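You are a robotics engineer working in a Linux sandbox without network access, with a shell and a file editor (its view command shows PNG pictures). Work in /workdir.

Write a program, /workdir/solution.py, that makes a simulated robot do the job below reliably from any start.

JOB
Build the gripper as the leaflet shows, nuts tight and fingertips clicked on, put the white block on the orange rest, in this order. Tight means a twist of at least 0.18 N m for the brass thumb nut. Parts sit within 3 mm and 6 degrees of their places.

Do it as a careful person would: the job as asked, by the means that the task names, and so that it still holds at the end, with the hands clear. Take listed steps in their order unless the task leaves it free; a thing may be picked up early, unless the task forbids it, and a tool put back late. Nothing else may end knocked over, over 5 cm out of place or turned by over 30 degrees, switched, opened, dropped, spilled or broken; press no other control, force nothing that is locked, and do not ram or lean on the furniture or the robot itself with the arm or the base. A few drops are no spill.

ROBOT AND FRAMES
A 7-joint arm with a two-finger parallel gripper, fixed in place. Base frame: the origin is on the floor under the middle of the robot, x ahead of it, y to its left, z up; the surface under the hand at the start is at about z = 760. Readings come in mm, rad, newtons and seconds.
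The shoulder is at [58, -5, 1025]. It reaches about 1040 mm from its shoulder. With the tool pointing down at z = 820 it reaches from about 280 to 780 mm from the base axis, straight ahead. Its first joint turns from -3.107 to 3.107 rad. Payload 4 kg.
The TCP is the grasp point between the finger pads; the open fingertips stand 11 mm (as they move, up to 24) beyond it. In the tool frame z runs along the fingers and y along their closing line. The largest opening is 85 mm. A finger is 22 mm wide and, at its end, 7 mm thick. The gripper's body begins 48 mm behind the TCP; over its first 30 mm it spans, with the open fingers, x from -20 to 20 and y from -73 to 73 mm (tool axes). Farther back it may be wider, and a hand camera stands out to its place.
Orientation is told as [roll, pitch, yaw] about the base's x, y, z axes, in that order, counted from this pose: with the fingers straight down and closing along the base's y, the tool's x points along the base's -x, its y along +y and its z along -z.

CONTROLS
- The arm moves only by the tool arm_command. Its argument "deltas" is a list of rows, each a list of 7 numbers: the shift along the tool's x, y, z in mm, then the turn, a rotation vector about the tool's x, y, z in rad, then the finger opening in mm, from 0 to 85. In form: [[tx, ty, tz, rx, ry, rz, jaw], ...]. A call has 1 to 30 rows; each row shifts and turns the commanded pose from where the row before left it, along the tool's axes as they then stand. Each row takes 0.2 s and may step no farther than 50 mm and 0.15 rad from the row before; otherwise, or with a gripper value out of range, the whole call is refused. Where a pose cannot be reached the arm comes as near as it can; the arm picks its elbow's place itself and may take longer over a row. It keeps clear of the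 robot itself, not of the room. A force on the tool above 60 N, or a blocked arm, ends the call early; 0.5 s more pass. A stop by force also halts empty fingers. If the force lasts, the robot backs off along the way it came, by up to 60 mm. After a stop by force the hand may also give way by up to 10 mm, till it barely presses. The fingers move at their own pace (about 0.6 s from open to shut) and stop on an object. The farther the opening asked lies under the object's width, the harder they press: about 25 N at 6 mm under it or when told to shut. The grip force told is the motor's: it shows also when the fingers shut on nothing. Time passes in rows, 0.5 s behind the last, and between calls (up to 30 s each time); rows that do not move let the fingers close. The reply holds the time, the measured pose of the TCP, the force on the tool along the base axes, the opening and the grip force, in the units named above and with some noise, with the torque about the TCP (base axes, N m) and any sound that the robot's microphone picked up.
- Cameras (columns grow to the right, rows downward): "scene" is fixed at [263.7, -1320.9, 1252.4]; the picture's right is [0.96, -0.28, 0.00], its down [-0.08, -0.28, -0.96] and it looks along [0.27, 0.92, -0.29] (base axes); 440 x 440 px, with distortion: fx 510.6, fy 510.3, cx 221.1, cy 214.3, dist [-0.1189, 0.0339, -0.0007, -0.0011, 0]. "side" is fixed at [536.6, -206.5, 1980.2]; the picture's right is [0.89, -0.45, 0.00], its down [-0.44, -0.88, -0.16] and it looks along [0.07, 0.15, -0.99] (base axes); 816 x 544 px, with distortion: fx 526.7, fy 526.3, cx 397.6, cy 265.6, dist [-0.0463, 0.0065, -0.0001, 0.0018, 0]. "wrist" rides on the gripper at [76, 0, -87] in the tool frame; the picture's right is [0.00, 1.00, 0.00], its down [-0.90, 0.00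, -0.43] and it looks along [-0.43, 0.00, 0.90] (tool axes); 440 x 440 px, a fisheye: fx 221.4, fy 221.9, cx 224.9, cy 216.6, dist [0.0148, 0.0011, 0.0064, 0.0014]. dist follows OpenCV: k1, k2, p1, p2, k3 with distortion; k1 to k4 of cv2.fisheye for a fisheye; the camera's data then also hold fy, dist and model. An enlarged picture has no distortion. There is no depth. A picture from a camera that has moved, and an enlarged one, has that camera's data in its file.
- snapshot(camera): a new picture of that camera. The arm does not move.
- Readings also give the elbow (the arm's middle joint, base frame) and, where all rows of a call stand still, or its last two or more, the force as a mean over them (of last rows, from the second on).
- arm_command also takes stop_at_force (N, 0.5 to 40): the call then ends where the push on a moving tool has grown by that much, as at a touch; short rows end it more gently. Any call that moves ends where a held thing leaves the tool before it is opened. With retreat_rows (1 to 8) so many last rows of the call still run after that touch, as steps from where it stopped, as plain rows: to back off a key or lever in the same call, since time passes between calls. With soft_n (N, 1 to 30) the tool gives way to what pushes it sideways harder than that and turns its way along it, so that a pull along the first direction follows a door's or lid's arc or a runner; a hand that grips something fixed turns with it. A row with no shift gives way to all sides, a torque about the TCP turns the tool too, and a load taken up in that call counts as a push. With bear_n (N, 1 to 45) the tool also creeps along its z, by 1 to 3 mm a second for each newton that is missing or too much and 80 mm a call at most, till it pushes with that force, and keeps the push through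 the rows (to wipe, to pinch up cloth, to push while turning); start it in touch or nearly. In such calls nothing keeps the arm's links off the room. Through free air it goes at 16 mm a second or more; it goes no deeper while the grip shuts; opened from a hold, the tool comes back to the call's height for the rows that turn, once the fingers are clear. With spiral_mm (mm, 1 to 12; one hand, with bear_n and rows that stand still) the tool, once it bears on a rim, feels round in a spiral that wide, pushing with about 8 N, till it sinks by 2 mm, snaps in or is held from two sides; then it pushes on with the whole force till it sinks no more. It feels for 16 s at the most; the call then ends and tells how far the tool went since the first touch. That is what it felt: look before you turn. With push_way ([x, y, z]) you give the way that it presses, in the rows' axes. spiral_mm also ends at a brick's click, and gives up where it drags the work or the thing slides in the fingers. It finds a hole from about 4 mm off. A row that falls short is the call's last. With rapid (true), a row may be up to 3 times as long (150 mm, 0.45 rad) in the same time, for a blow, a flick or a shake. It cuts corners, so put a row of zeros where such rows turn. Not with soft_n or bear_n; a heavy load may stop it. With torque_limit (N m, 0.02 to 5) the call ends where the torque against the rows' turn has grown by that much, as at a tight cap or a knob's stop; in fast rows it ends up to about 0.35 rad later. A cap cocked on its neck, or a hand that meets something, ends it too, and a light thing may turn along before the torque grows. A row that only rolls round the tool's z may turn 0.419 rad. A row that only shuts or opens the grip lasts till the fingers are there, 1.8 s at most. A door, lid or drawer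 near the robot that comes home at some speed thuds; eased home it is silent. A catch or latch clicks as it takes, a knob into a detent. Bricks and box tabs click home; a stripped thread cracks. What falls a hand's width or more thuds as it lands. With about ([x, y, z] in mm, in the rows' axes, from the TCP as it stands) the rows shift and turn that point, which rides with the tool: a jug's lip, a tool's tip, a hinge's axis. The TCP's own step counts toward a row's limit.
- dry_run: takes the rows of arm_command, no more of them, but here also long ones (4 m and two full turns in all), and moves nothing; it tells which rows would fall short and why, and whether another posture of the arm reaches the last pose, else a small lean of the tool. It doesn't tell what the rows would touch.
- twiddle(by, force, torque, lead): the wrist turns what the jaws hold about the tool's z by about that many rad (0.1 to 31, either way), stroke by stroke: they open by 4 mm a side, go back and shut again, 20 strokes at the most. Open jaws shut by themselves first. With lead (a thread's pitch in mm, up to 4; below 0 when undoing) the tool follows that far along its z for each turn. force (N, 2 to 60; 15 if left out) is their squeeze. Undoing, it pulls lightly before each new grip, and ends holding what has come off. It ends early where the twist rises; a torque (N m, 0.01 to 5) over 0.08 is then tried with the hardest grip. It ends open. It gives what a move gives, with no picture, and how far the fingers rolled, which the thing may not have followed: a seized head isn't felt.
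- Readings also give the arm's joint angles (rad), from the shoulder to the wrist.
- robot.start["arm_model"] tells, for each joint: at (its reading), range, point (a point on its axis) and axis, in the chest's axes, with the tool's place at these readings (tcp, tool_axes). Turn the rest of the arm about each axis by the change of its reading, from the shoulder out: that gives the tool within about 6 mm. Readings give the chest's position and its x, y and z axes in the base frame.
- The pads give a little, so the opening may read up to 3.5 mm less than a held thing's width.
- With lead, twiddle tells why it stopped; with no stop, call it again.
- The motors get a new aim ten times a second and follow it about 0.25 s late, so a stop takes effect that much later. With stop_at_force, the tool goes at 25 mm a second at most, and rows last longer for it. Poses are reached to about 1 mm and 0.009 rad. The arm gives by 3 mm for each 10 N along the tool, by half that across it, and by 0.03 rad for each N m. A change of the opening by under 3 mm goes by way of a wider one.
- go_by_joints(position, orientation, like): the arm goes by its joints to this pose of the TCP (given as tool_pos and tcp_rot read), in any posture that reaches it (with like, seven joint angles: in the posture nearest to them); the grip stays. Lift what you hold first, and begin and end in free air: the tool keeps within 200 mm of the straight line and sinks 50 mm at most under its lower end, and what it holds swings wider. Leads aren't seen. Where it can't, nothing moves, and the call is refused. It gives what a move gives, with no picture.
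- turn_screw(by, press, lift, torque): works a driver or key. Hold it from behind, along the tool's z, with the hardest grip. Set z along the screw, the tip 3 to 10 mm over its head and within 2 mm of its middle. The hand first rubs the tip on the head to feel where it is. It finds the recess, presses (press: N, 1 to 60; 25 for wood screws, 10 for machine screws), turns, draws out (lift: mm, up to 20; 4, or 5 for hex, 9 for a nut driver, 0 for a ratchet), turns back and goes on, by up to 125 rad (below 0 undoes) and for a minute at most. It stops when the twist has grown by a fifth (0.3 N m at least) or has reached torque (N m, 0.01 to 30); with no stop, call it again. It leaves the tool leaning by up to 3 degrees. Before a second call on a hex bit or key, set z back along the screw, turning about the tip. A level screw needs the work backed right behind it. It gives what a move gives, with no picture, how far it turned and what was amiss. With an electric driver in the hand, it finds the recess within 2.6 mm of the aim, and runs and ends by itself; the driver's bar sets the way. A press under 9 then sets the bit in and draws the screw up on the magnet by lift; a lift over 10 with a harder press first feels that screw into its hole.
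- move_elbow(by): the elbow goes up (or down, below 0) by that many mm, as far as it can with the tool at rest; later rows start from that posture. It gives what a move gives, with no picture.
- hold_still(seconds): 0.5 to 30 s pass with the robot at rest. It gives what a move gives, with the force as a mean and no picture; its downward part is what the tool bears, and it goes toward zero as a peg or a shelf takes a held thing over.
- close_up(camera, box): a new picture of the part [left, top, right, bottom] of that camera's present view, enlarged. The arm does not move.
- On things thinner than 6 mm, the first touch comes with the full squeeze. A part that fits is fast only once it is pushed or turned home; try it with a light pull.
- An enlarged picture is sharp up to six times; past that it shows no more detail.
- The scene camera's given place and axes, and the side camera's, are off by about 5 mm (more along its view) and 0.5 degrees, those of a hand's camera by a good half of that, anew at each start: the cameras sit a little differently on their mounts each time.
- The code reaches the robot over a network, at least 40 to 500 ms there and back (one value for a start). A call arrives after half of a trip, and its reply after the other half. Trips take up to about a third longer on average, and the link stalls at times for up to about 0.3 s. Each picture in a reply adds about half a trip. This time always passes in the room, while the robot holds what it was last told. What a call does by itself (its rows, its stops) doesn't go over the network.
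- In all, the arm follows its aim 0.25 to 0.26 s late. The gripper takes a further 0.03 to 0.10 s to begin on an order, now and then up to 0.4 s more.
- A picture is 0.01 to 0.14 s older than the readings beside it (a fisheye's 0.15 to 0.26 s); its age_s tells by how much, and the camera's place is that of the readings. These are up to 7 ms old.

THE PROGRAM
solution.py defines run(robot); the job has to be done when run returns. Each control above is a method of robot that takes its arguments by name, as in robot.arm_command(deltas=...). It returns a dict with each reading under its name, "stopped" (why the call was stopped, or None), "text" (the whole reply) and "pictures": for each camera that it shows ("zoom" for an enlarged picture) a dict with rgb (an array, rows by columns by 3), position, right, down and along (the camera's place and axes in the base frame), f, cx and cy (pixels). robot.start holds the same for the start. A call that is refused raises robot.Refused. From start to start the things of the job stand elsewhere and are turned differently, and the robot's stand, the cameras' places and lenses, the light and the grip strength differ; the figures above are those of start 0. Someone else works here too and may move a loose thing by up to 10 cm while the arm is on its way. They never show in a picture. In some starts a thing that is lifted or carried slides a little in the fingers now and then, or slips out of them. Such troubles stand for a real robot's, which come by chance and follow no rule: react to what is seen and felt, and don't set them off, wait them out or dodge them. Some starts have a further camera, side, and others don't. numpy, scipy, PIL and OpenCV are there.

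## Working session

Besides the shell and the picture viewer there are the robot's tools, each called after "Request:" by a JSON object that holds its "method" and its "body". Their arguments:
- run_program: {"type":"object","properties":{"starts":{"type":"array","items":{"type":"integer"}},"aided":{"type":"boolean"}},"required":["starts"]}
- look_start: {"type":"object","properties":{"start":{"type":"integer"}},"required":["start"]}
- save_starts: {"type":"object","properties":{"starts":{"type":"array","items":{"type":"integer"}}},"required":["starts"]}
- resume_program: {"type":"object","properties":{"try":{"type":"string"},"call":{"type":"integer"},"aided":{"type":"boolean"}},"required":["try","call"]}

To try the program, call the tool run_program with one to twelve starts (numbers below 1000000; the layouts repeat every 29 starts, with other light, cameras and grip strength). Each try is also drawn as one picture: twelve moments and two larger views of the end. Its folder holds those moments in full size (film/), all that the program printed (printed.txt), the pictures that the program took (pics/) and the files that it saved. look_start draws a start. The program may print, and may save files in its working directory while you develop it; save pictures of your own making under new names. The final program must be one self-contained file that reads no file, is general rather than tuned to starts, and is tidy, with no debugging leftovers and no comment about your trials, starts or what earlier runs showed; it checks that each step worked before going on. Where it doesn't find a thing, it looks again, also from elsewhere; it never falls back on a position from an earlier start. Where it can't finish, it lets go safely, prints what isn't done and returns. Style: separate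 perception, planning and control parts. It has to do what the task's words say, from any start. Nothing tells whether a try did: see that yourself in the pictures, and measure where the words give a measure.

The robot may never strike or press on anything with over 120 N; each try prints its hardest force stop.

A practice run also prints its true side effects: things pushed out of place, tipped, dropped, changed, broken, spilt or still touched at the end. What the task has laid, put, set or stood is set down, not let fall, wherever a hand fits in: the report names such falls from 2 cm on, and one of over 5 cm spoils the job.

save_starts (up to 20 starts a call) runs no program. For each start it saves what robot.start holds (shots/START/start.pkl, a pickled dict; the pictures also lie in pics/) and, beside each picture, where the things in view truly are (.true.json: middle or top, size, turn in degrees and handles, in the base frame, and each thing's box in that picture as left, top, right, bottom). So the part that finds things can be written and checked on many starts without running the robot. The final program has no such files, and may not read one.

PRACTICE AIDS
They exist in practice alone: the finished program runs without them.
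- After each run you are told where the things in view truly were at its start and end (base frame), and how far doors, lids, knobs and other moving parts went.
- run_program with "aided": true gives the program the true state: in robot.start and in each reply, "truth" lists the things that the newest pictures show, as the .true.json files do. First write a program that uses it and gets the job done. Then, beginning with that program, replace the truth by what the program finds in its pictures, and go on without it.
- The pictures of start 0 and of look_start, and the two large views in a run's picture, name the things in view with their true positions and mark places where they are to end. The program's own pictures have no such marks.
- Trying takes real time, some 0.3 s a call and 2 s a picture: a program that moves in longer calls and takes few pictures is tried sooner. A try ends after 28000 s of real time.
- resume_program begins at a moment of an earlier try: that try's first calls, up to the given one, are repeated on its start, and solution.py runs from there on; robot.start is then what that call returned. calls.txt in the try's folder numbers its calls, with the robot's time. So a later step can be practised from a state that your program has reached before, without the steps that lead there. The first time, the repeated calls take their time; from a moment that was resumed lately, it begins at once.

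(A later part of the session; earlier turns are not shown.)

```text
    BAD gear arm with seven teeth sup 0.72 ev 171 at [-281.4   50.9   25.1] tilt 83 
    BAD right finger sup 0.63 ev 171 at [145.5  18.2  21.3] tilt 92 | nylon spacer d 37.0 tilt 90
    BAD left finger sup 0.63 ev 169 at [12.6 78.1 19. ] tilt 104 
    BAD servo sup 0.58 ev 168 at [243.8  75.2  28.4] tilt 112 
    BAD gear arm with six teeth sup 0.73 ev 168 at [300.1 197.6  21.8] tilt 66 
    BAD left finger sup 0.62 ev 167 at [239.6  65.8  26.8] tilt 69 
    BAD servo sup 0.59 ev 165 at [ 105.3 -190.3   26.5] tilt 125 
    BAD gear arm with seven teeth sup 0.73 ev 164 at [249.  113.5  17.3] tilt 94 
    BAD right finger sup 0.62 ev 164 at [ 238.4 -134.7   24.7] tilt 100 
    ok  servo sup 0.66 ev 162 at [-238.3  -61.5   32.4] tilt 175 | gripper servo d 1.8 tilt 0
    BAD gear arm with seven teeth sup 0.69 ev 160 at [-350.3 -155.4   28.4] tilt 102 
    BAD servo sup 0.56 ev 159 at [294.3 135.5  25.4] tilt 129 
    BAD left finger sup 0.60 ev 158 at [ 283.3 -173.3   20.2] tilt 106 
    BAD servo sup 0.55 ev 157 at [ 275.7 -252.1   26.9] tilt 90 
    BAD left finger sup 0.60 ev 156 at [ 184.7 -176.6   18.5] tilt 106 
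    BAD gear arm with seven teeth sup 0.67 ev 155 at [ 299.8 -130.3   28.7] tilt 98 
    BAD gear arm with seven teeth sup 0.68 ev 155 at [340.9 221.5  23.1] tilt 74 
    BAD right finger sup 0.59 ev 153 at [-355.2 -199.5   14.8] tilt 70 
    BAD gear arm with seven teeth sup 0.70 ev 153 at [ 152.7 -263.6   17.7] tilt 89 
    BAD right finger sup 0.60 ev 153 at [-137.7 -191.8   15.2] tilt 71 
    BAD right finger sup 0.58 ev 151 at [-442.9 -106.9   28.8] tilt 96 | finger link d 26.2 tilt 0
    BAD servo sup 0.53 ev 150 at [117.6  76.8  28.9] tilt 105 
    BAD left finger sup 0.57 ev 147 at [-250.1 -154.    25.2] tilt 102 | gear arm d 7.5 tilt 16
    BAD servo sup 0.50 ev 146 at [-124.    75.1   31.3] tilt 55 
    BAD right finger sup 0.58 ev 146 at [ 436.  -167.6   20.3] tilt 104 
    BAD gear arm with six teeth sup 0.67 ev 144 at [117.3 -72.4  22.6] tilt 90 
    BAD right finger sup 0.57 ev 143 at [ 280.4 -236.6   18.5] tilt 90 
    BAD servo sup 0.57 ev 142 at [ 336.3 -141.3   24.7] tilt 135 | gripper finger d 31.5 tilt 0
    BAD right finger sup 0.57 ev 142 at [-409.3 -160.4   21.6] tilt 104 
    BAD servo sup 0.52 ev 139 at [ -67.1 -193.8   28. ] tilt 117 
    BAD servo sup 0.60 ev 139 at [ 145.6 -250.4   25.9] tilt 149 
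    BAD right finger sup 0.56 ev 138 at [637.5 163.2  20.7] tilt 93 
    BAD right finger sup 0.55 ev 138 at [-236.7  318.3   20.9] tilt 81 
    BAD gear arm with seven teeth sup 0.65 ev 136 at [-86.5  71.8  19.8] tilt 68 
    BAD gear arm with six teeth sup 0.64 ev 136 at [ 191.7 -112.4   21.9] tilt 85 
    BAD servo sup 0.52 ev 136 at [ -43.3 -248.7   26.9] tilt 90 
    BAD servo sup 0.53 ev 136 at [154.8  17.   25.9] tilt 157 | nylon spacer d 35.0 tilt 90
    BAD gear arm with seven teeth sup 0.67 ev 136 at [652.8 151.8  17.6] tilt 96 
    BAD gear arm with six teeth sup 0.64 ev 133 at [-168.9  227.    21.7] tilt 89 
    BAD gear arm with seven teeth sup 0.61 ev 133 at [ 400.3 -128.    17.6] tilt 98 
    BAD gear arm with seven teeth sup 0.64 ev 132 at [299.8 138.4  20.4] tilt 66 
    BAD link sup 0.74 ev 132 at [59.4 75.3 21.4] tilt 76 
    BAD gear arm with six teeth sup 0.63 ev 130 at [560.8 138.8  22.9] tilt 86 
    BAD servo sup 0.51 ev 129 at [-585.4  312.5   28.4] tilt 112 
    BAD gear arm with seven teeth sup 0.63 ev 129 at [-205.8   56.9   21.7] tilt 73 
    BAD servo sup 0.56 ev 128 at [339.1 209.8  28.3] tilt 16 
    BAD gear arm with six teeth sup 0.62 ev 125 at [-267.3 -188.5   13.3] tilt 113 | gear arm d 33.7 tilt 16
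    BAD servo sup 0.50 ev 125 at [-164.8   10.    25.9] tilt 153 
    BAD servo sup 0.48 ev 125 at [-697.    -3.8   23.4] tilt 130 
    BAD servo sup 0.46 ev 124 at [-159.6 -114.2   29.8] tilt 28 | brass thumb nut d 35.9 tilt 0
    BAD servo sup 0.50 ev 124 at [451.2 321.5  24.3] tilt 136 
    BAD gear arm with seven teeth sup 0.58 ev 123 at [ -50.9 -226.6   16.8] tilt 90 
    BAD gear arm with six teeth sup 0.60 ev 122 at [435.1 291.   18.5] tilt 95 
    BAD servo sup 0.50 ev 122 at [-486.6  289.4   26.8] tilt 123 
    BAD servo sup 0.45 ev 120 at [-373.2   63.3   28. ] tilt 19 
    BAD servo sup 0.61 ev 119 at [-150.2 -212.1   19.3] tilt 162 
    BAD servo sup 0.47 ev 118 at [ 465.9 -148.4   24.6] tilt 135 
    BAD gear arm with six teeth sup 0.58 ev 113 at [-428.2  -99.1   24.4] tilt 83 | finger link d 10.0 tilt 0
    BAD right finger sup 0.49 ev 111 at [-104.2 -257.    19.7] tilt 87 
    BAD gear arm with six teeth sup 0.56 ev 107 at [-79.3 -76.1  21.9] tilt 91 
    BAD gear arm with seven teeth sup 0.52 ev 106 at [471.9 257.   22.5] tilt 107 
    BAD left finger sup 0.48 ev 105 at [117.5 211.5  21.2] tilt 96 
    BAD link sup 0.63 ev 105 at [-193.2 -148.4   31.4] tilt 102 
    BAD gear arm with six teeth sup 0.58 ev 104 at [ 380.3 -166.5   25.1] tilt 103 
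    BAD servo sup 0.45 ev 104 at [-124.8 -215.7   22.6] tilt 178 
    BAD left finger sup 0.47 ev 103 at [-390.1  119.9   20.2] tilt 94 
    BAD link sup 0.60 ev 99 at [209.4  71.8  24.1] tilt 75 
    BAD gear arm with seven teeth sup 0.52 ev 97 at [446.8  79.6  21.1] tilt 81 | nylon spacer d 33.9 tilt 0
    BAD servo sup 0.50 ev 96 at [509.6 -89.2  21.5] tilt 171 | gear cover d 35.8 tilt 9
    BAD link sup 0.59 ev 95 at [  -1.6 -187.3   21.9] tilt 72 
    BAD gear arm with seven teeth sup 0.52 ev 95 at [  59.3 -147.6   22.3] tilt 78 | gripper finger d 30.7 tilt 0
    BAD link sup 0.60 ev 95 at [510.5 298.1  20.5] tilt 106 
    BAD link sup 0.59 ev 94 at [-368.5   43.3   31. ] tilt 72 
    BAD link sup 0.59 ev 93 at [ 93.9 236.6  22. ] tilt 80 
    BAD link sup 0.58 ev 93 at [-69.1 307.   21.9] tilt 104 
    BAD link sup 0.59 ev 93 at [-103.1  177.2   19.2] tilt 99 
    BAD servo sup 0.41 ev 92 at [ 161.7 -197.1   24.2] tilt 141 
    BAD left finger sup 0.44 ev 92 at [-139.5  -75.    29.5] tilt 90 
    BAD servo sup 0.43 ev 92 at [ 284.6 -163.4   27. ] tilt 122 
    BAD gear arm with six teeth sup 0.51 ev 91 at [-178.4   44.9   21.8] tilt 87 
    BAD gear arm with seven teeth sup 0.47 ev 91 at [-140.3  -74.6   18.5] tilt 90 
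    BAD left finger sup 0.44 ev 90 at [-338.1 -253.9   19.8] tilt 94 
    BAD gear arm with six teeth sup 0.52 ev 89 at [-262.1 -214.8   17.5] tilt 91 
    BAD gear arm with six teeth sup 0.48 ev 88 at [  95.4 -233.6   16.5] tilt 90 
    BAD right finger sup 0.43 ev 88 at [-315.6 -199.8   18.9] tilt 99 
    BAD left finger sup 0.53 ev 84 at [-313.9  289.3   19.4] tilt 102 
    BAD gear arm with seven teeth sup 0.46 ev 83 at [103.5 158.   17.5] tilt 92 
    BAD servo sup 0.38 ev 83 at [-542.8  296.3   30.1] tilt 26 
    BAD link sup 0.53 ev 81 at [363.  203.4  20.1] tilt 72 
    BAD gear arm with seven teeth sup 0.44 ev 80 at [ 78.5 175.   17.6] tilt 91 
    BAD servo sup 0.40 ev 79 at [ 510.8 -143.9   25.2] tilt 131 
    BAD link sup 0.54 ev 79 at [-99.7 258.9  21.2] tilt 99 
    BAD left finger sup 0.41 ev 79 at [-240.   167.9   19.6] tilt 102 
    BAD servo sup 0.38 ev 76 at [ 347.4 -217.8   28.5] tilt 106 
    BAD servo sup 0.39 ev 75 at [-590.6   97.8   25.6] tilt 129 
    BAD gear arm with six teeth sup 0.44 ev 74 at [-128.8 -231.2   20.8] tilt 90 
    BAD right finger sup 0.43 ev 73 at [-317.9 -239.2   19.6] tilt 147 
    BAD gear arm with seven teeth sup 0.44 ev 71 at [  91.9 -171.4   17.2] tilt 107 
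    BAD gear arm with seven teeth sup 0.42 ev 70 at [-113.9 -233.7   17.2] tilt 90 
    BAD gear arm with seven teeth sup 0.42 ev 69 at [ 347.5 -257.7   20.4] tilt 88 
    ok  thumb nut sup 0.88 ev 67 at [ -61.4 -122.     9.1] tilt 15 | brass thumb nut d 2.7 tilt 0
    BAD gear arm with six teeth sup 0.45 ev 67 at [-400.   217.8   24.5] tilt 106 
    BAD thumb nut sup 0.63 ev 67 at [-508.4  331.4   14. ] tilt 102 
    BAD servo sup 0.39 ev 67 at [-358.4 -217.3   22.4] tilt 133 
    BAD servo sup 0.37 ev 66 at [ 378.4 -215.1   24.5] tilt 169 
    BAD left finger sup 0.38 ev 65 at [575.7 154.9  15.4] tilt 98 
    BAD link sup 0.47 ev 64 at [214.5 -15.6  28. ] tilt 62 | fingertip d 22.5 tilt 0
    BAD right finger sup 0.45 ev 64 at [-136.8  156.8   21. ] tilt 86 
    BAD thumb nut sup 0.58 ev 63 at [546.9 148.8  13.5] tilt 96 
    BAD link sup 0.45 ev 58 at [  86.7 -208.2   20.3] tilt 92 
    BAD link sup 0.52 ev 57 at [-151.7   -5.4   20.8] tilt 158 
    BAD left finger sup 0.43 ev 56 at [182.1  48.   28.6] tilt 93 
    BAD link sup 0.54 ev 55 at [-373.3 -220.7   23.9] tilt 75 
    BAD servo sup 0.40 ev 55 at [-52.6  76.2  28.7] tilt 107 
    BAD link sup 0.53 ev 54 at [191.9 -17.1  21.3] tilt 175 | nylon spacer d 33.4 tilt 90
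    BAD gear arm with seven teeth sup 0.38 ev 53 at [ 170.  -210.4   23. ] tilt 77 
    BAD gear arm with six teeth sup 0.42 ev 53 at [-313.6 -199.9   21.3] tilt 135 
    BAD link sup 0.49 ev 52 at [-164.1 -198.2   20.6] tilt 152 
    BAD spacer sup 0.61 ev 52 at [-395.6 -152.3   22.6] tilt 38 
    BAD link sup 0.55 ev 52 at [ 195.6 -106.9   20.2] tilt 175 
    BAD spacer sup 0.66 ev 52 at [ 69.1 166.4   8.4] tilt 93 
    BAD gear arm with seven teeth sup 0.39 ev 52 at [ 364.  -241.8   16.9] tilt 91 
    BAD link sup 0.46 ev 52 at [ 364.  -213.3   23.6] tilt 121 
    BAD servo sup 0.31 ev 48 at [-242.2 -169.9   19.3] tilt 101 | gear arm d 17.2 tilt 16
    BAD servo sup 0.33 ev 47 at [-610.4  155.    28.2] tilt 114 
    BAD spacer sup 0.63 ev 47 at [579.1 146.7   9.6] tilt 80 
    BAD thumb nut sup 0.51 ev 47 at [-574.6  341.5   13. ] tilt 66 
    BAD thumb nut sup 0.48 ev 47 at [607.6 213.8  14.7] tilt 114 
    BAD left finger sup 0.36 ev 46 at [-662.1  292.7   20.7] tilt 101 
    BAD spacer sup 0.60 ev 46 at [501.3 308.7  10.5] tilt 74 
    BAD servo sup 0.34 ev 46 at [-522.8  251.6   28.6] tilt 29 
    BAD link sup 0.41 ev 46 at [-613.4  140.    20.7] tilt 99 
    BAD gear arm with six teeth sup 0.40 ev 46 at [ -5.3 -76.6  21.5] tilt 93 
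    BAD gear arm with seven teeth sup 0.40 ev 46 at [ 385.9 -156.8   22.1] tilt 82 
    BAD spacer sup 0.56 ev 45 at [-365.9 -151.9   22.2] tilt 25 
    BAD thumb nut sup 0.49 ev 45 at [404.6 289.1  13.3] tilt 94 
    BAD spacer sup 0.60 ev 44 at [-437.    35.6   16.6] tilt 97 | gear arm d 33.5 tilt 0
    BAD link sup 0.45 ev 44 at [-656.3  253.6   21.8] tilt 151 
    BAD thumb nut sup 0.47 ev 42 at [601.3 265.1  12.9] tilt 88 
    BAD spacer sup 0.58 ev 42 at [-127.9  129.7    8.6] tilt 94 
    BAD spacer sup 0.57 ev 40 at [-120.5  289.2    8.6] tilt 93 
    BAD gear arm with seven teeth sup 0.39 ev 40 at [450.4  71.7  18.1] tilt 88 | nylon spacer d 36.5 tilt 0
    BAD link sup 0.44 ev 38 at [ 393.1 -233.9   23.5] tilt 102 
    BAD servo sup 0.29 ev 38 at [ 387.  -191.3   30.7] tilt 55 
    BAD spacer sup 0.50 ev 37 at [ 254.8 -127.1   22.6] tilt 36 
    BAD link sup 0.43 ev 36 at [94.7 72.2 20.7] tilt 68 
    BAD gear arm with six teeth sup 0.33 ev 36 at [-574.7   90.3   21.4] tilt 93 
    BAD servo sup 0.35 ev 35 at [643.2 219.5  25.8] tilt 151 
    BAD link sup 0.42 ev 34 at [-240.2  -71.6   31.7] tilt 97 | gripper servo d 10.8 tilt 0
    BAD spacer sup 0.52 ev 34 at [  -6.  -266.2    8. ] tilt 91 
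    BAD spacer sup 0.51 ev 34 at [-338.7  133.     8.7] tilt 94 
    BAD spacer sup 0.49 ev 31 at [ 424.5 -181.7   10.2] tilt 105 
    BAD thumb nut sup 0.40 ev 31 at [105.8 164.5  12.9] tilt 61 
    BAD link sup 0.37 ev 31 at [-272.2 -152.1   30.9] tilt 62 | gear arm d 21.0 tilt 16
    BAD gear arm with seven teeth sup 0.38 ev 31 at [-157.8 -206.4   17.4] tilt 91 
    BAD spacer sup 0.48 ev 30 at [ -21.3 -197.4   10.9] tilt 70 
    BAD thumb nut sup 0.40 ev 30 at [432.4 258.8  12.9] tilt 91 
    BAD spacer sup 0.52 ev 29 at [-409.8 -152.9   22.1] tilt 23 
    BAD spacer sup 0.45 ev 27 at [-293.5  140.8    8.1] tilt 91 
    BAD link sup 0.37 ev 26 at [-671.5  263.9   18.6] tilt 103 
    BAD spacer sup 0.52 ev 26 at [444.9  71.4  16.4] tilt 81 | nylon spacer d 39.7 tilt 0
    BAD thumb nut sup 0.40 ev 25 at [-537.3  342.2   12.3] tilt 53 
    BAD link sup 0.43 ev 24 at [-73.6 297.5  21.6] tilt 151 
    BAD thumb nut sup 0.37 ev 24 at [-172.7 -215.1   12.9] tilt 92 
    BAD link sup 0.33 ev 22 at [-574.9  140.4   20.3] tilt 99 
    BAD gear arm with seven teeth sup 0.30 ev 20 at [-568.4  137.1   22.9] tilt 111 
    BAD spacer sup 0.44 ev 20 at [446.7 -19.1  17.6] tilt 92 
    BAD thumb nut sup 0.38 ev 20 at [568.5 142.4  13.3] tilt 94 
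    BAD spacer sup 0.36 ev 19 at [ 138.9 -198.1   12.4] tilt 59 
    BAD thumb nut sup 0.32 ev 19 at [-557.1  332.    13.7] tilt 142 
    BAD gear arm with six teeth sup 0.31 ev 19 at [-268.8 -204.3   18. ] tilt 89 
    BAD thumb nut sup 0.32 ev 18 at [-87.5 107.7  13.2] tilt 67 
    BAD thumb nut sup 0.33 ev 14 at [ 259.  -190.1   14.7] tilt 115 
    BAD thumb nut sup 0.29 ev 11 at [646.2 258.   14.7] tilt 112 
    BAD spacer sup 0.34 ev 10 at [446.1  -3.3  17.6] tilt 92 | fingertip d 36.5 tilt 90
    BAD spacer sup 0.32 ev 9 at [-283.2   42.4   16.7] tilt 97 
    BAD spacer sup 0.29 ev 6 at [ 275.7 -218.7   11.8] tilt 59 
    BAD spacer sup 0.29 ev 5 at [-145.2 -261.    12.4] tilt 27 
    MISSED fingertip [234.1 -20.4  18. ] 0
    time 58
start 7 [(array([-314.8,  -35.7]), 0.0, np.float64(0.82)), (array([303.1, -33.7]), -3.6, np.float64(0.91))]
    ok  right finger sup 0.73 ev 237 at [381.1  86.2  20.5] tilt 4 | gripper finger d 5.5 tilt 9
    BAD servo sup 0.75 ev 233 at [-704.3 -115.3   24.2] tilt 131 
    BAD right finger sup 0.76 ev 225 at [-291.8  324.4    6.8] tilt 119 
    BAD right finger sup 0.74 ev 217 at [ -96.  -265.4   19.5] tilt 101 
    BAD left finger sup 0.67 ev 187 at [509.7 314.3  18.9] tilt 103 
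    BAD gear arm with seven teeth sup 0.78 ev 185 at [478.3 328.7  17.8] tilt 114 
    BAD gear arm with seven teeth sup 0.78 ev 179 at [-151.8  301.8   17.6] tilt 90 
    BAD left finger sup 0.64 ev 175 at [304.7 258.6  17.6] tilt 64 
    BAD servo sup 0.56 ev 170 at [156.5 -49.6  29.9] tilt 52 
    BAD servo sup 0.58 ev 169 at [236.6  78.6  28. ] tilt 114 
    BAD gear arm with seven teeth sup 0.72 ev 168 at [665.1 130.5  21.1] tilt 79 
    BAD left finger sup 0.64 ev 166 at [-178.2    9.8   30.2] tilt 92 
    BAD left finger sup 0.62 ev 165 at [-121.   265.    19.7] tilt 96 
    BAD right finger sup 0.62 ev 164 at [ 354.4 -252.1   19.7] tilt 90 
    BAD servo sup 0.57 ev 162 at [43.4 77.7 28. ] tilt 115 
    BAD right finger sup 0.61 ev 162 at [  20.1 -177.9   22.9] tilt 74 
    BAD gear arm with six teeth sup 0.74 ev 162 at [ 202.5 -129.1   16.2] tilt 98 
    BAD servo sup 0.66 ev 161 at [155.   -5.8  25.9] tilt 149 
    ok  servo sup 0.56 ev 161 at [-383.3  -32.8   36.8] tilt 119 | gripper servo d 5.8 tilt 0
    BAD right finger sup 0.61 ev 161 at [ 468.2 -179.4   14.8] tilt 74 
    BAD left finger sup 0.61 ev 157 at [ 248.3 -179.5   18. ] tilt 74 
    BAD gear arm with seven teeth sup 0.70 ev 156 at [-310.4  303.8   20.4] tilt 61 
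    BAD gear arm with seven teeth sup 0.68 ev 154 at [343.6 213.9  23. ] tilt 74 
    BAD left finger sup 0.59 ev 153 at [ -19.1 -177.1   18.6] tilt 105 
    BAD servo sup 0.56 ev 152 at [-368.8   84.4   27.1] tilt 122 | brass thumb nut d 37.8 tilt 24
    BAD left finger sup 0.58 ev 151 at [-321.5 -176.9   20.8] tilt 104 
    BAD right finger sup 0.59 ev 150 at [-133.7 -179.5   15.1] tilt 74 
    BAD servo sup 0.53 ev 150 at [101.6  77.4  28.8] tilt 106 
    BAD right finger sup 0.59 ev 148 at [ -84.9 -178.1   12.6] tilt 105 
    BAD servo sup 0.53 ev 147 at [-52.2  77.4  28.8] tilt 106 
    BAD left finger sup 0.58 ev 146 at [-249.9   62.8   28.1] tilt 68 | brass thumb nut d 36.6 tilt 52
    BAD servo sup 0.54 ev 145 at [294.6 131.5  26.2] tilt 124 
    BAD servo sup 0.53 ev 143 at [-216.3 -158.6   25.6] tilt 129 | finger link d 17.8 tilt 0
    BAD left finger sup 0.57 ev 143 at [145.5  24.5  19.6] tilt 92 
    BAD right finger sup 0.56 ev 142 at [  32.9 -213.6   21.2] tilt 69 
    BAD gear arm with six teeth sup 0.67 ev 142 at [-147.2  -11.8   17.1] tilt 93 
    BAD left finger sup 0.56 ev 142 at [ 178.8 -237.    18.2] tilt 66 
    BAD gear arm with seven teeth sup 0.66 ev 142 at [489.  255.7  22.2] tilt 77 
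    BAD left finger sup 0.57 ev 141 at [ 114.4 -178.9   18.6] tilt 105 
    BAD left finger sup 0.55 ev 140 at [170.6  24.2  29.5] tilt 91 
    BAD gear arm with seven teeth sup 0.66 ev 139 at [-405.9 -137.3   17.1] tilt 98 | finger link d 11.5 tilt 0
    BAD left finger sup 0.54 ev 135 at [367.5  63.6  18.6] tilt 110 | gripper finger d 25.3 tilt 9
    BAD servo sup 0.51 ev 135 at [-533.4  279.    28.6] tilt 108 
    BAD gear arm with seven teeth sup 0.62 ev 129 at [55.1 73.  20.4] tilt 68 
    BAD right finger sup 0.53 ev 127 at [438.8 293.1  19.8] tilt 91 
    BAD servo sup 0.51 ev 127 at [-479.7  307.2   26.9] tilt 123 
    BAD gear arm with six teeth sup 0.61 ev 127 at [562.1 123.9  22.8] tilt 92 
    BAD gear arm with seven teeth sup 0.61 ev 126 at [-209.7 -154.4   21.4] tilt 76 | finger link d 14.5 tilt 0
    BAD servo sup 0.50 ev 125 at [ 510.9 -124.6   24.4] tilt 132 
    BAD right finger sup 0.51 ev 124 at [ 177.6 -181.3   14.4] tilt 72 
    BAD left finger sup 0.53 ev 124 at [-146.2   51.5   19.5] tilt 93 
    BAD servo sup 0.47 ev 120 at [-702.1   -6.    23.1] tilt 131 
    BAD servo sup 0.47 ev 119 at [ 308.4 -253.2   28.7] tilt 107 
    BAD servo sup 0.47 ev 117 at [566.7 -89.4  24.7] tilt 135 | gear cover d 38.0 tilt 0
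    BAD left finger sup 0.51 ev 117 at [-376.9  141.4   21.7] tilt 97 
    BAD right finger sup 0.50 ev 116 at [-135.4  177.9   18.3] tilt 92 
    BAD gear arm with seven teeth sup 0.57 ev 114 at [-233.2  215.6   21.6] tilt 77 
    BAD right finger sup 0.50 ev 114 at [-356.5  274.1   12.4] tilt 108 
    BAD left finger sup 0.49 ev 114 at [-450.5   53.4   29.7] tilt 90 
    BAD left finger sup 0.50 ev 113 at [ 394.2 -177.4   19.9] tilt 102 
    BAD gear arm with six teeth sup 0.57 ev 112 at [ 88.5 177.4  23.2] tilt 91 
    ok  fingertip sup 0.82 ev 111 at [  17.8 -106.2    9.6] tilt 176 | fingertip d 0.6 tilt 0
    BAD servo sup 0.47 ev 110 at [-154.6   -4.7   23.9] tilt 134 
    BAD servo sup 0.45 ev 110 at [463.1 310.6  28.6] tilt 109 
    BAD left finger sup 0.62 ev 108 at [ 265.4 -133.9   19.6] tilt 101 | nylon spacer d 26.6 tilt 0
    BAD right finger sup 0.48 ev 107 at [-57.7 119.   20.4] tilt 97 
    BAD servo sup 0.45 ev 103 at [505.2 -57.   24.2] tilt 134 
    BAD servo sup 0.45 ev 102 at [-578.7  313.7   28.5] tilt 107 
    BAD servo sup 0.48 ev 102 at [ 274.4 -219.1   31.7] tilt 46 
    BAD gear arm with seven teeth sup 0.54 ev 100 at [570.1 138.9  17.5] tilt 92 
    BAD gear arm with seven teeth sup 0.53 ev 99 at [380.  206.   16.6] tilt 106 
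    BAD gear arm with six teeth sup 0.53 ev 99 at [275.3 108.8  17. ] tilt 99 
    BAD servo sup 0.42 ev 95 at [ 200.7 -191.5   22.9] tilt 171 
    BAD right finger sup 0.45 ev 94 at [ 315.3 -189.3   19.7] tilt 90 
    BAD link sup 0.59 ev 94 at [-276.1 -179.5   21.8] tilt 76 
    BAD left finger sup 0.55 ev 93 at [302.  167.9  18. ] tilt 64 
    BAD left finger sup 0.48 ev 91 at [ 182.9 -119.9   30.2] tilt 98 
    BAD gear arm with six teeth sup 0.52 ev 90 at [ 224.7 -210.2   22.1] tilt 111 
    BAD gear arm with six teeth sup 0.52 ev 88 at [ -15.9 -192.2   17. ] tilt 90 
    BAD link sup 0.56 ev 88 at [-75.1 144.5  21.9] tilt 76 
    BAD right finger sup 0.43 ev 87 at [447.5 272.3  19.7] tilt 89 
    BAD right finger sup 0.54 ev 86 at [639.9 145.6  19.8] tilt 98 
    BAD servo sup 0.41 ev 86 at [ -96.3 -207.5   25.8] tilt 125 
    BAD servo sup 0.44 ev 86 at [-325.6 -197.7   30.7] tilt 31 
    BAD gear arm with seven teeth sup 0.46 ev 84 at [104.  160.1  17.5] tilt 92 
    BAD servo sup 0.39 ev 79 at [266.6   0.2  32.6] tilt 136 | nylon spacer d 23.4 tilt 0
    BAD gear arm with seven teeth sup 0.46 ev 75 at [-278.7  153.8   17.5] tilt 92 
    BAD gear arm with seven teeth sup 0.54 ev 73 at [-154.9  243.4   17.7] tilt 90 
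    BAD gear arm with seven teeth sup 0.49 ev 73 at [-342.3 -126.5   30. ] tilt 100 
    BAD gear arm with six teeth sup 0.42 ev 68 at [355.5 206.5  22.5] tilt 109 
    BAD servo sup 0.44 ev 68 at [  -7.7 -220.7   28.7] tilt 107 
    BAD gear arm with six teeth sup 0.43 ev 67 at [142.4  81.5  21.5] tilt 88 
    BAD servo sup 0.43 ev 66 at [163.9  62.2  25.9] tilt 156 
    BAD servo sup 0.34 ev 65 at [-523.6  311.6   27.8] tilt 26 
    BAD link sup 0.55 ev 65 at [562.3 127.9  20.9] tilt 140 
    BAD servo sup 0.40 ev 64 at [ 402.5 -195.5   21.4] tilt 170 
    BAD gear arm with six teeth sup 0.53 ev 63 at [-157.7  284.2   17.5] tilt 90 
    BAD gear arm with seven teeth sup 0.40 ev 63 at [-424.1   60.6   23.4] tilt 113 | brass thumb nut d 31.5 tilt 24
    BAD gear arm with seven teeth sup 0.47 ev 61 at [-188.  -175.    22.2] tilt 106 | finger link d 27.0 tilt 0
    BAD servo sup 0.35 ev 58 at [560.9  -8.6  28.4] tilt 113 
    BAD link sup 0.45 ev 58 at [ 415.8 -243.7   21.8] tilt 78 
    BAD thumb nut sup 0.54 ev 58 at [-409.8  244.1   12.6] tilt 57 
    BAD gear arm with seven teeth sup 0.44 ev 56 at [ 404.4 -178.5   22.9] tilt 75 
    BAD gear arm with six teeth sup 0.39 ev 55 at [-663.2  295.8   21.5] tilt 105 
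    BAD gear arm with seven teeth sup 0.42 ev 54 at [240.3  43.2  30.3] tilt 82 | gripper finger d 14.0 tilt 0
    BAD gear arm with seven teeth sup 0.38 ev 51 at [-406.9 -120.3   30.6] tilt 82 | finger link d 13.8 tilt 0
    BAD servo sup 0.33 ev 50 at [-590.5  129.8   26.8] tilt 84 
    BAD spacer sup 0.64 ev 50 at [ 70.  169.8   8.3] tilt 92 
    BAD servo sup 0.33 ev 50 at [ -40.8 -242.7   28.2] tilt 112 
    BAD gear arm with six teeth sup 0.46 ev 49 at [-314.   150.4   21.9] tilt 87 
    BAD link sup 0.42 ev 49 at [-635.8  319.8   20.5] tilt 78 
    BAD link sup 0.50 ev 49 at [-173.2   16.8    9.8] tilt 176 
    BAD link sup 0.50 ev 49 at [204.7  71.   32.2] tilt 67 
    BAD spacer sup 0.64 ev 48 at [111.1 166.6   8.4] tilt 88 
    BAD gear arm with seven teeth sup 0.38 ev 47 at [-268.8 -218.2   17.8] tilt 89 
    BAD thumb nut sup 0.49 ev 46 at [635.9 261.5  13.1] tilt 81 
    BAD servo sup 0.36 ev 46 at [277.7  75.9  28.4] tilt 112 
    BAD thumb nut sup 0.51 ev 46 at [-498.7  329.2   13.1] tilt 67 
    BAD link sup 0.45 ev 45 at [ 265.  -251.    21.1] tilt 152 
    BAD left finger sup 0.36 ev 44 at [-469.6   64.5    9.5] tilt 177 | gear arm d 29.1 tilt 22
    BAD thumb nut sup 0.49 ev 43 at [408.8 275.7  12.8] tilt 89 
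    BAD spacer sup 0.59 ev 43 at [-148.8  221.1    8. ] tilt 90 
    BAD link sup 0.44 ev 42 at [ 274.3 -242.5   20.4] tilt 146 
    BAD spacer sup 0.53 ev 42 at [ 246.8 -125.5   22.6] tilt 38 | nylon spacer d 36.0 tilt 0
    BAD link sup 0.45 ev 41 at [-114.1   72.4   21.4] tilt 68 
    BAD servo sup 0.32 ev 40 at [-550.   326.5   20.5] tilt 99 
    BAD gear arm with seven teeth sup 0.40 ev 40 at [-106.8 -250.3   22.5] tilt 77 
    BAD servo sup 0.35 ev 40 at [-135.6 -186.    25.2] tilt 131 
    BAD link sup 0.45 ev 39 at [369.   62.4  30.4] tilt 70 | gripper finger d 29.0 tilt 9
    BAD thumb nut sup 0.42 ev 38 at [640.5 207.5  14.6] tilt 111 
    BAD gear arm with six teeth sup 0.33 ev 37 at [-289.2 -212.4   21. ] tilt 54 
    BAD gear arm with seven teeth sup 0.33 ev 36 at [-587.2  116.4   22.1] tilt 84 
    BAD gear arm with six teeth sup 0.33 ev 36 at [-594.9  185.    17.6] tilt 94 
    BAD servo sup 0.32 ev 36 at [  93.1 -198.7   31.4] tilt 40 
    BAD gear arm with six teeth sup 0.33 ev 36 at [-375.   -39.9   26.5] tilt 99 | gripper servo d 11.5 tilt 0
    BAD thumb nut sup 0.43 ev 35 at [653.8 236.3  12.9] tilt 62 
    BAD thumb nut sup 0.41 ev 34 at [608.6 237.1  12.9] tilt 88 
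    BAD thumb nut sup 0.40 ev 33 at [602.  205.8  14.6] tilt 109 
    BAD servo sup 0.34 ev 33 at [ 366.8 -250.8   22.7] tilt 178 
    BAD thumb nut sup 0.40 ev 31 at [620.7 256.9  12.9] tilt 87 
    BAD link sup 0.37 ev 31 at [-387.9  -29.8   29.1] tilt 90 | gripper servo d 9.3 tilt 0
    BAD left finger sup 0.32 ev 30 at [ 202.3 -251.4    9.4] tilt 173 
    BAD right finger sup 0.32 ev 30 at [507.7 273.2   8.7] tilt 168 
    BAD spacer sup 0.47 ev 30 at [-639.9  299.1   12.4] tilt 51 
    BAD left finger sup 0.31 ev 30 at [-285.4  -68.9   28.2] tilt 149 | gear arm d 22.7 tilt 0
    BAD gear arm with seven teeth sup 0.30 ev 28 at [-272.2 -212.2   17.7] tilt 110 
    BAD gear arm with seven teeth sup 0.30 ev 28 at [ 436.4 -210.    21. ] tilt 79 
    BAD spacer sup 0.44 ev 27 at [-143.1  326.5    8. ] tilt 90 
    BAD gear arm with six teeth sup 0.35 ev 27 at [-231.7  -62.9   31.5] tilt 89 | gear arm d 39.8 tilt 0
    BAD link sup 0.33 ev 26 at [-627.   179.7   22. ] tilt 85 
    BAD spacer sup 0.50 ev 24 at [-131.6  220.1    8.9] tilt 96 
    BAD servo sup 0.30 ev 24 at [-86.2 195.9  26.7] tilt 123 
    BAD spacer sup 0.39 ev 23 at [-664.   300.6   12.4] tilt 28 
    ok  spacer sup 0.37 ev 20 at [ 278.5 -122.8   20.2] tilt 105 | nylon spacer d 11.3 tilt 0
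    BAD gear arm with six teeth sup 0.32 ev 20 at [-134.  -218.    18.7] tilt 86 
    BAD servo sup 0.28 ev 20 at [-268.5   72.8   28.1] tilt 113 
    BAD thumb nut sup 0.38 ev 19 at [433.4 252.7  12.9] tilt 92 
    BAD link sup 0.42 ev 19 at [279.2 -12.5  32.4] tilt 135 | nylon spacer d 12.5 tilt 0
    BAD spacer sup 0.39 ev 14 at [481.  284.8   8.7] tilt 85 
    BAD link sup 0.34 ev 12 at [-12.2  73.6  23.5] tilt 132 
    BAD link sup 0.29 ev 9 at [-112.7   81.1   10.7] tilt 158 
    BAD spacer sup 0.30 ev 7 at [ 293.2 -106.1   21.6] tilt 63 | nylon spacer d 14.5 tilt 0
    BAD spacer sup 0.29 ev 6 at [-184.3  194.9    8.3] tilt 90 
    MISSED finger link [-209.1 -163.3   10.1] 0
    MISSED gear arm [-269.1  -55.3   20.1] 0
    MISSED nylon spacer [280.9 -13.6  20.1] 0
    time 47
```

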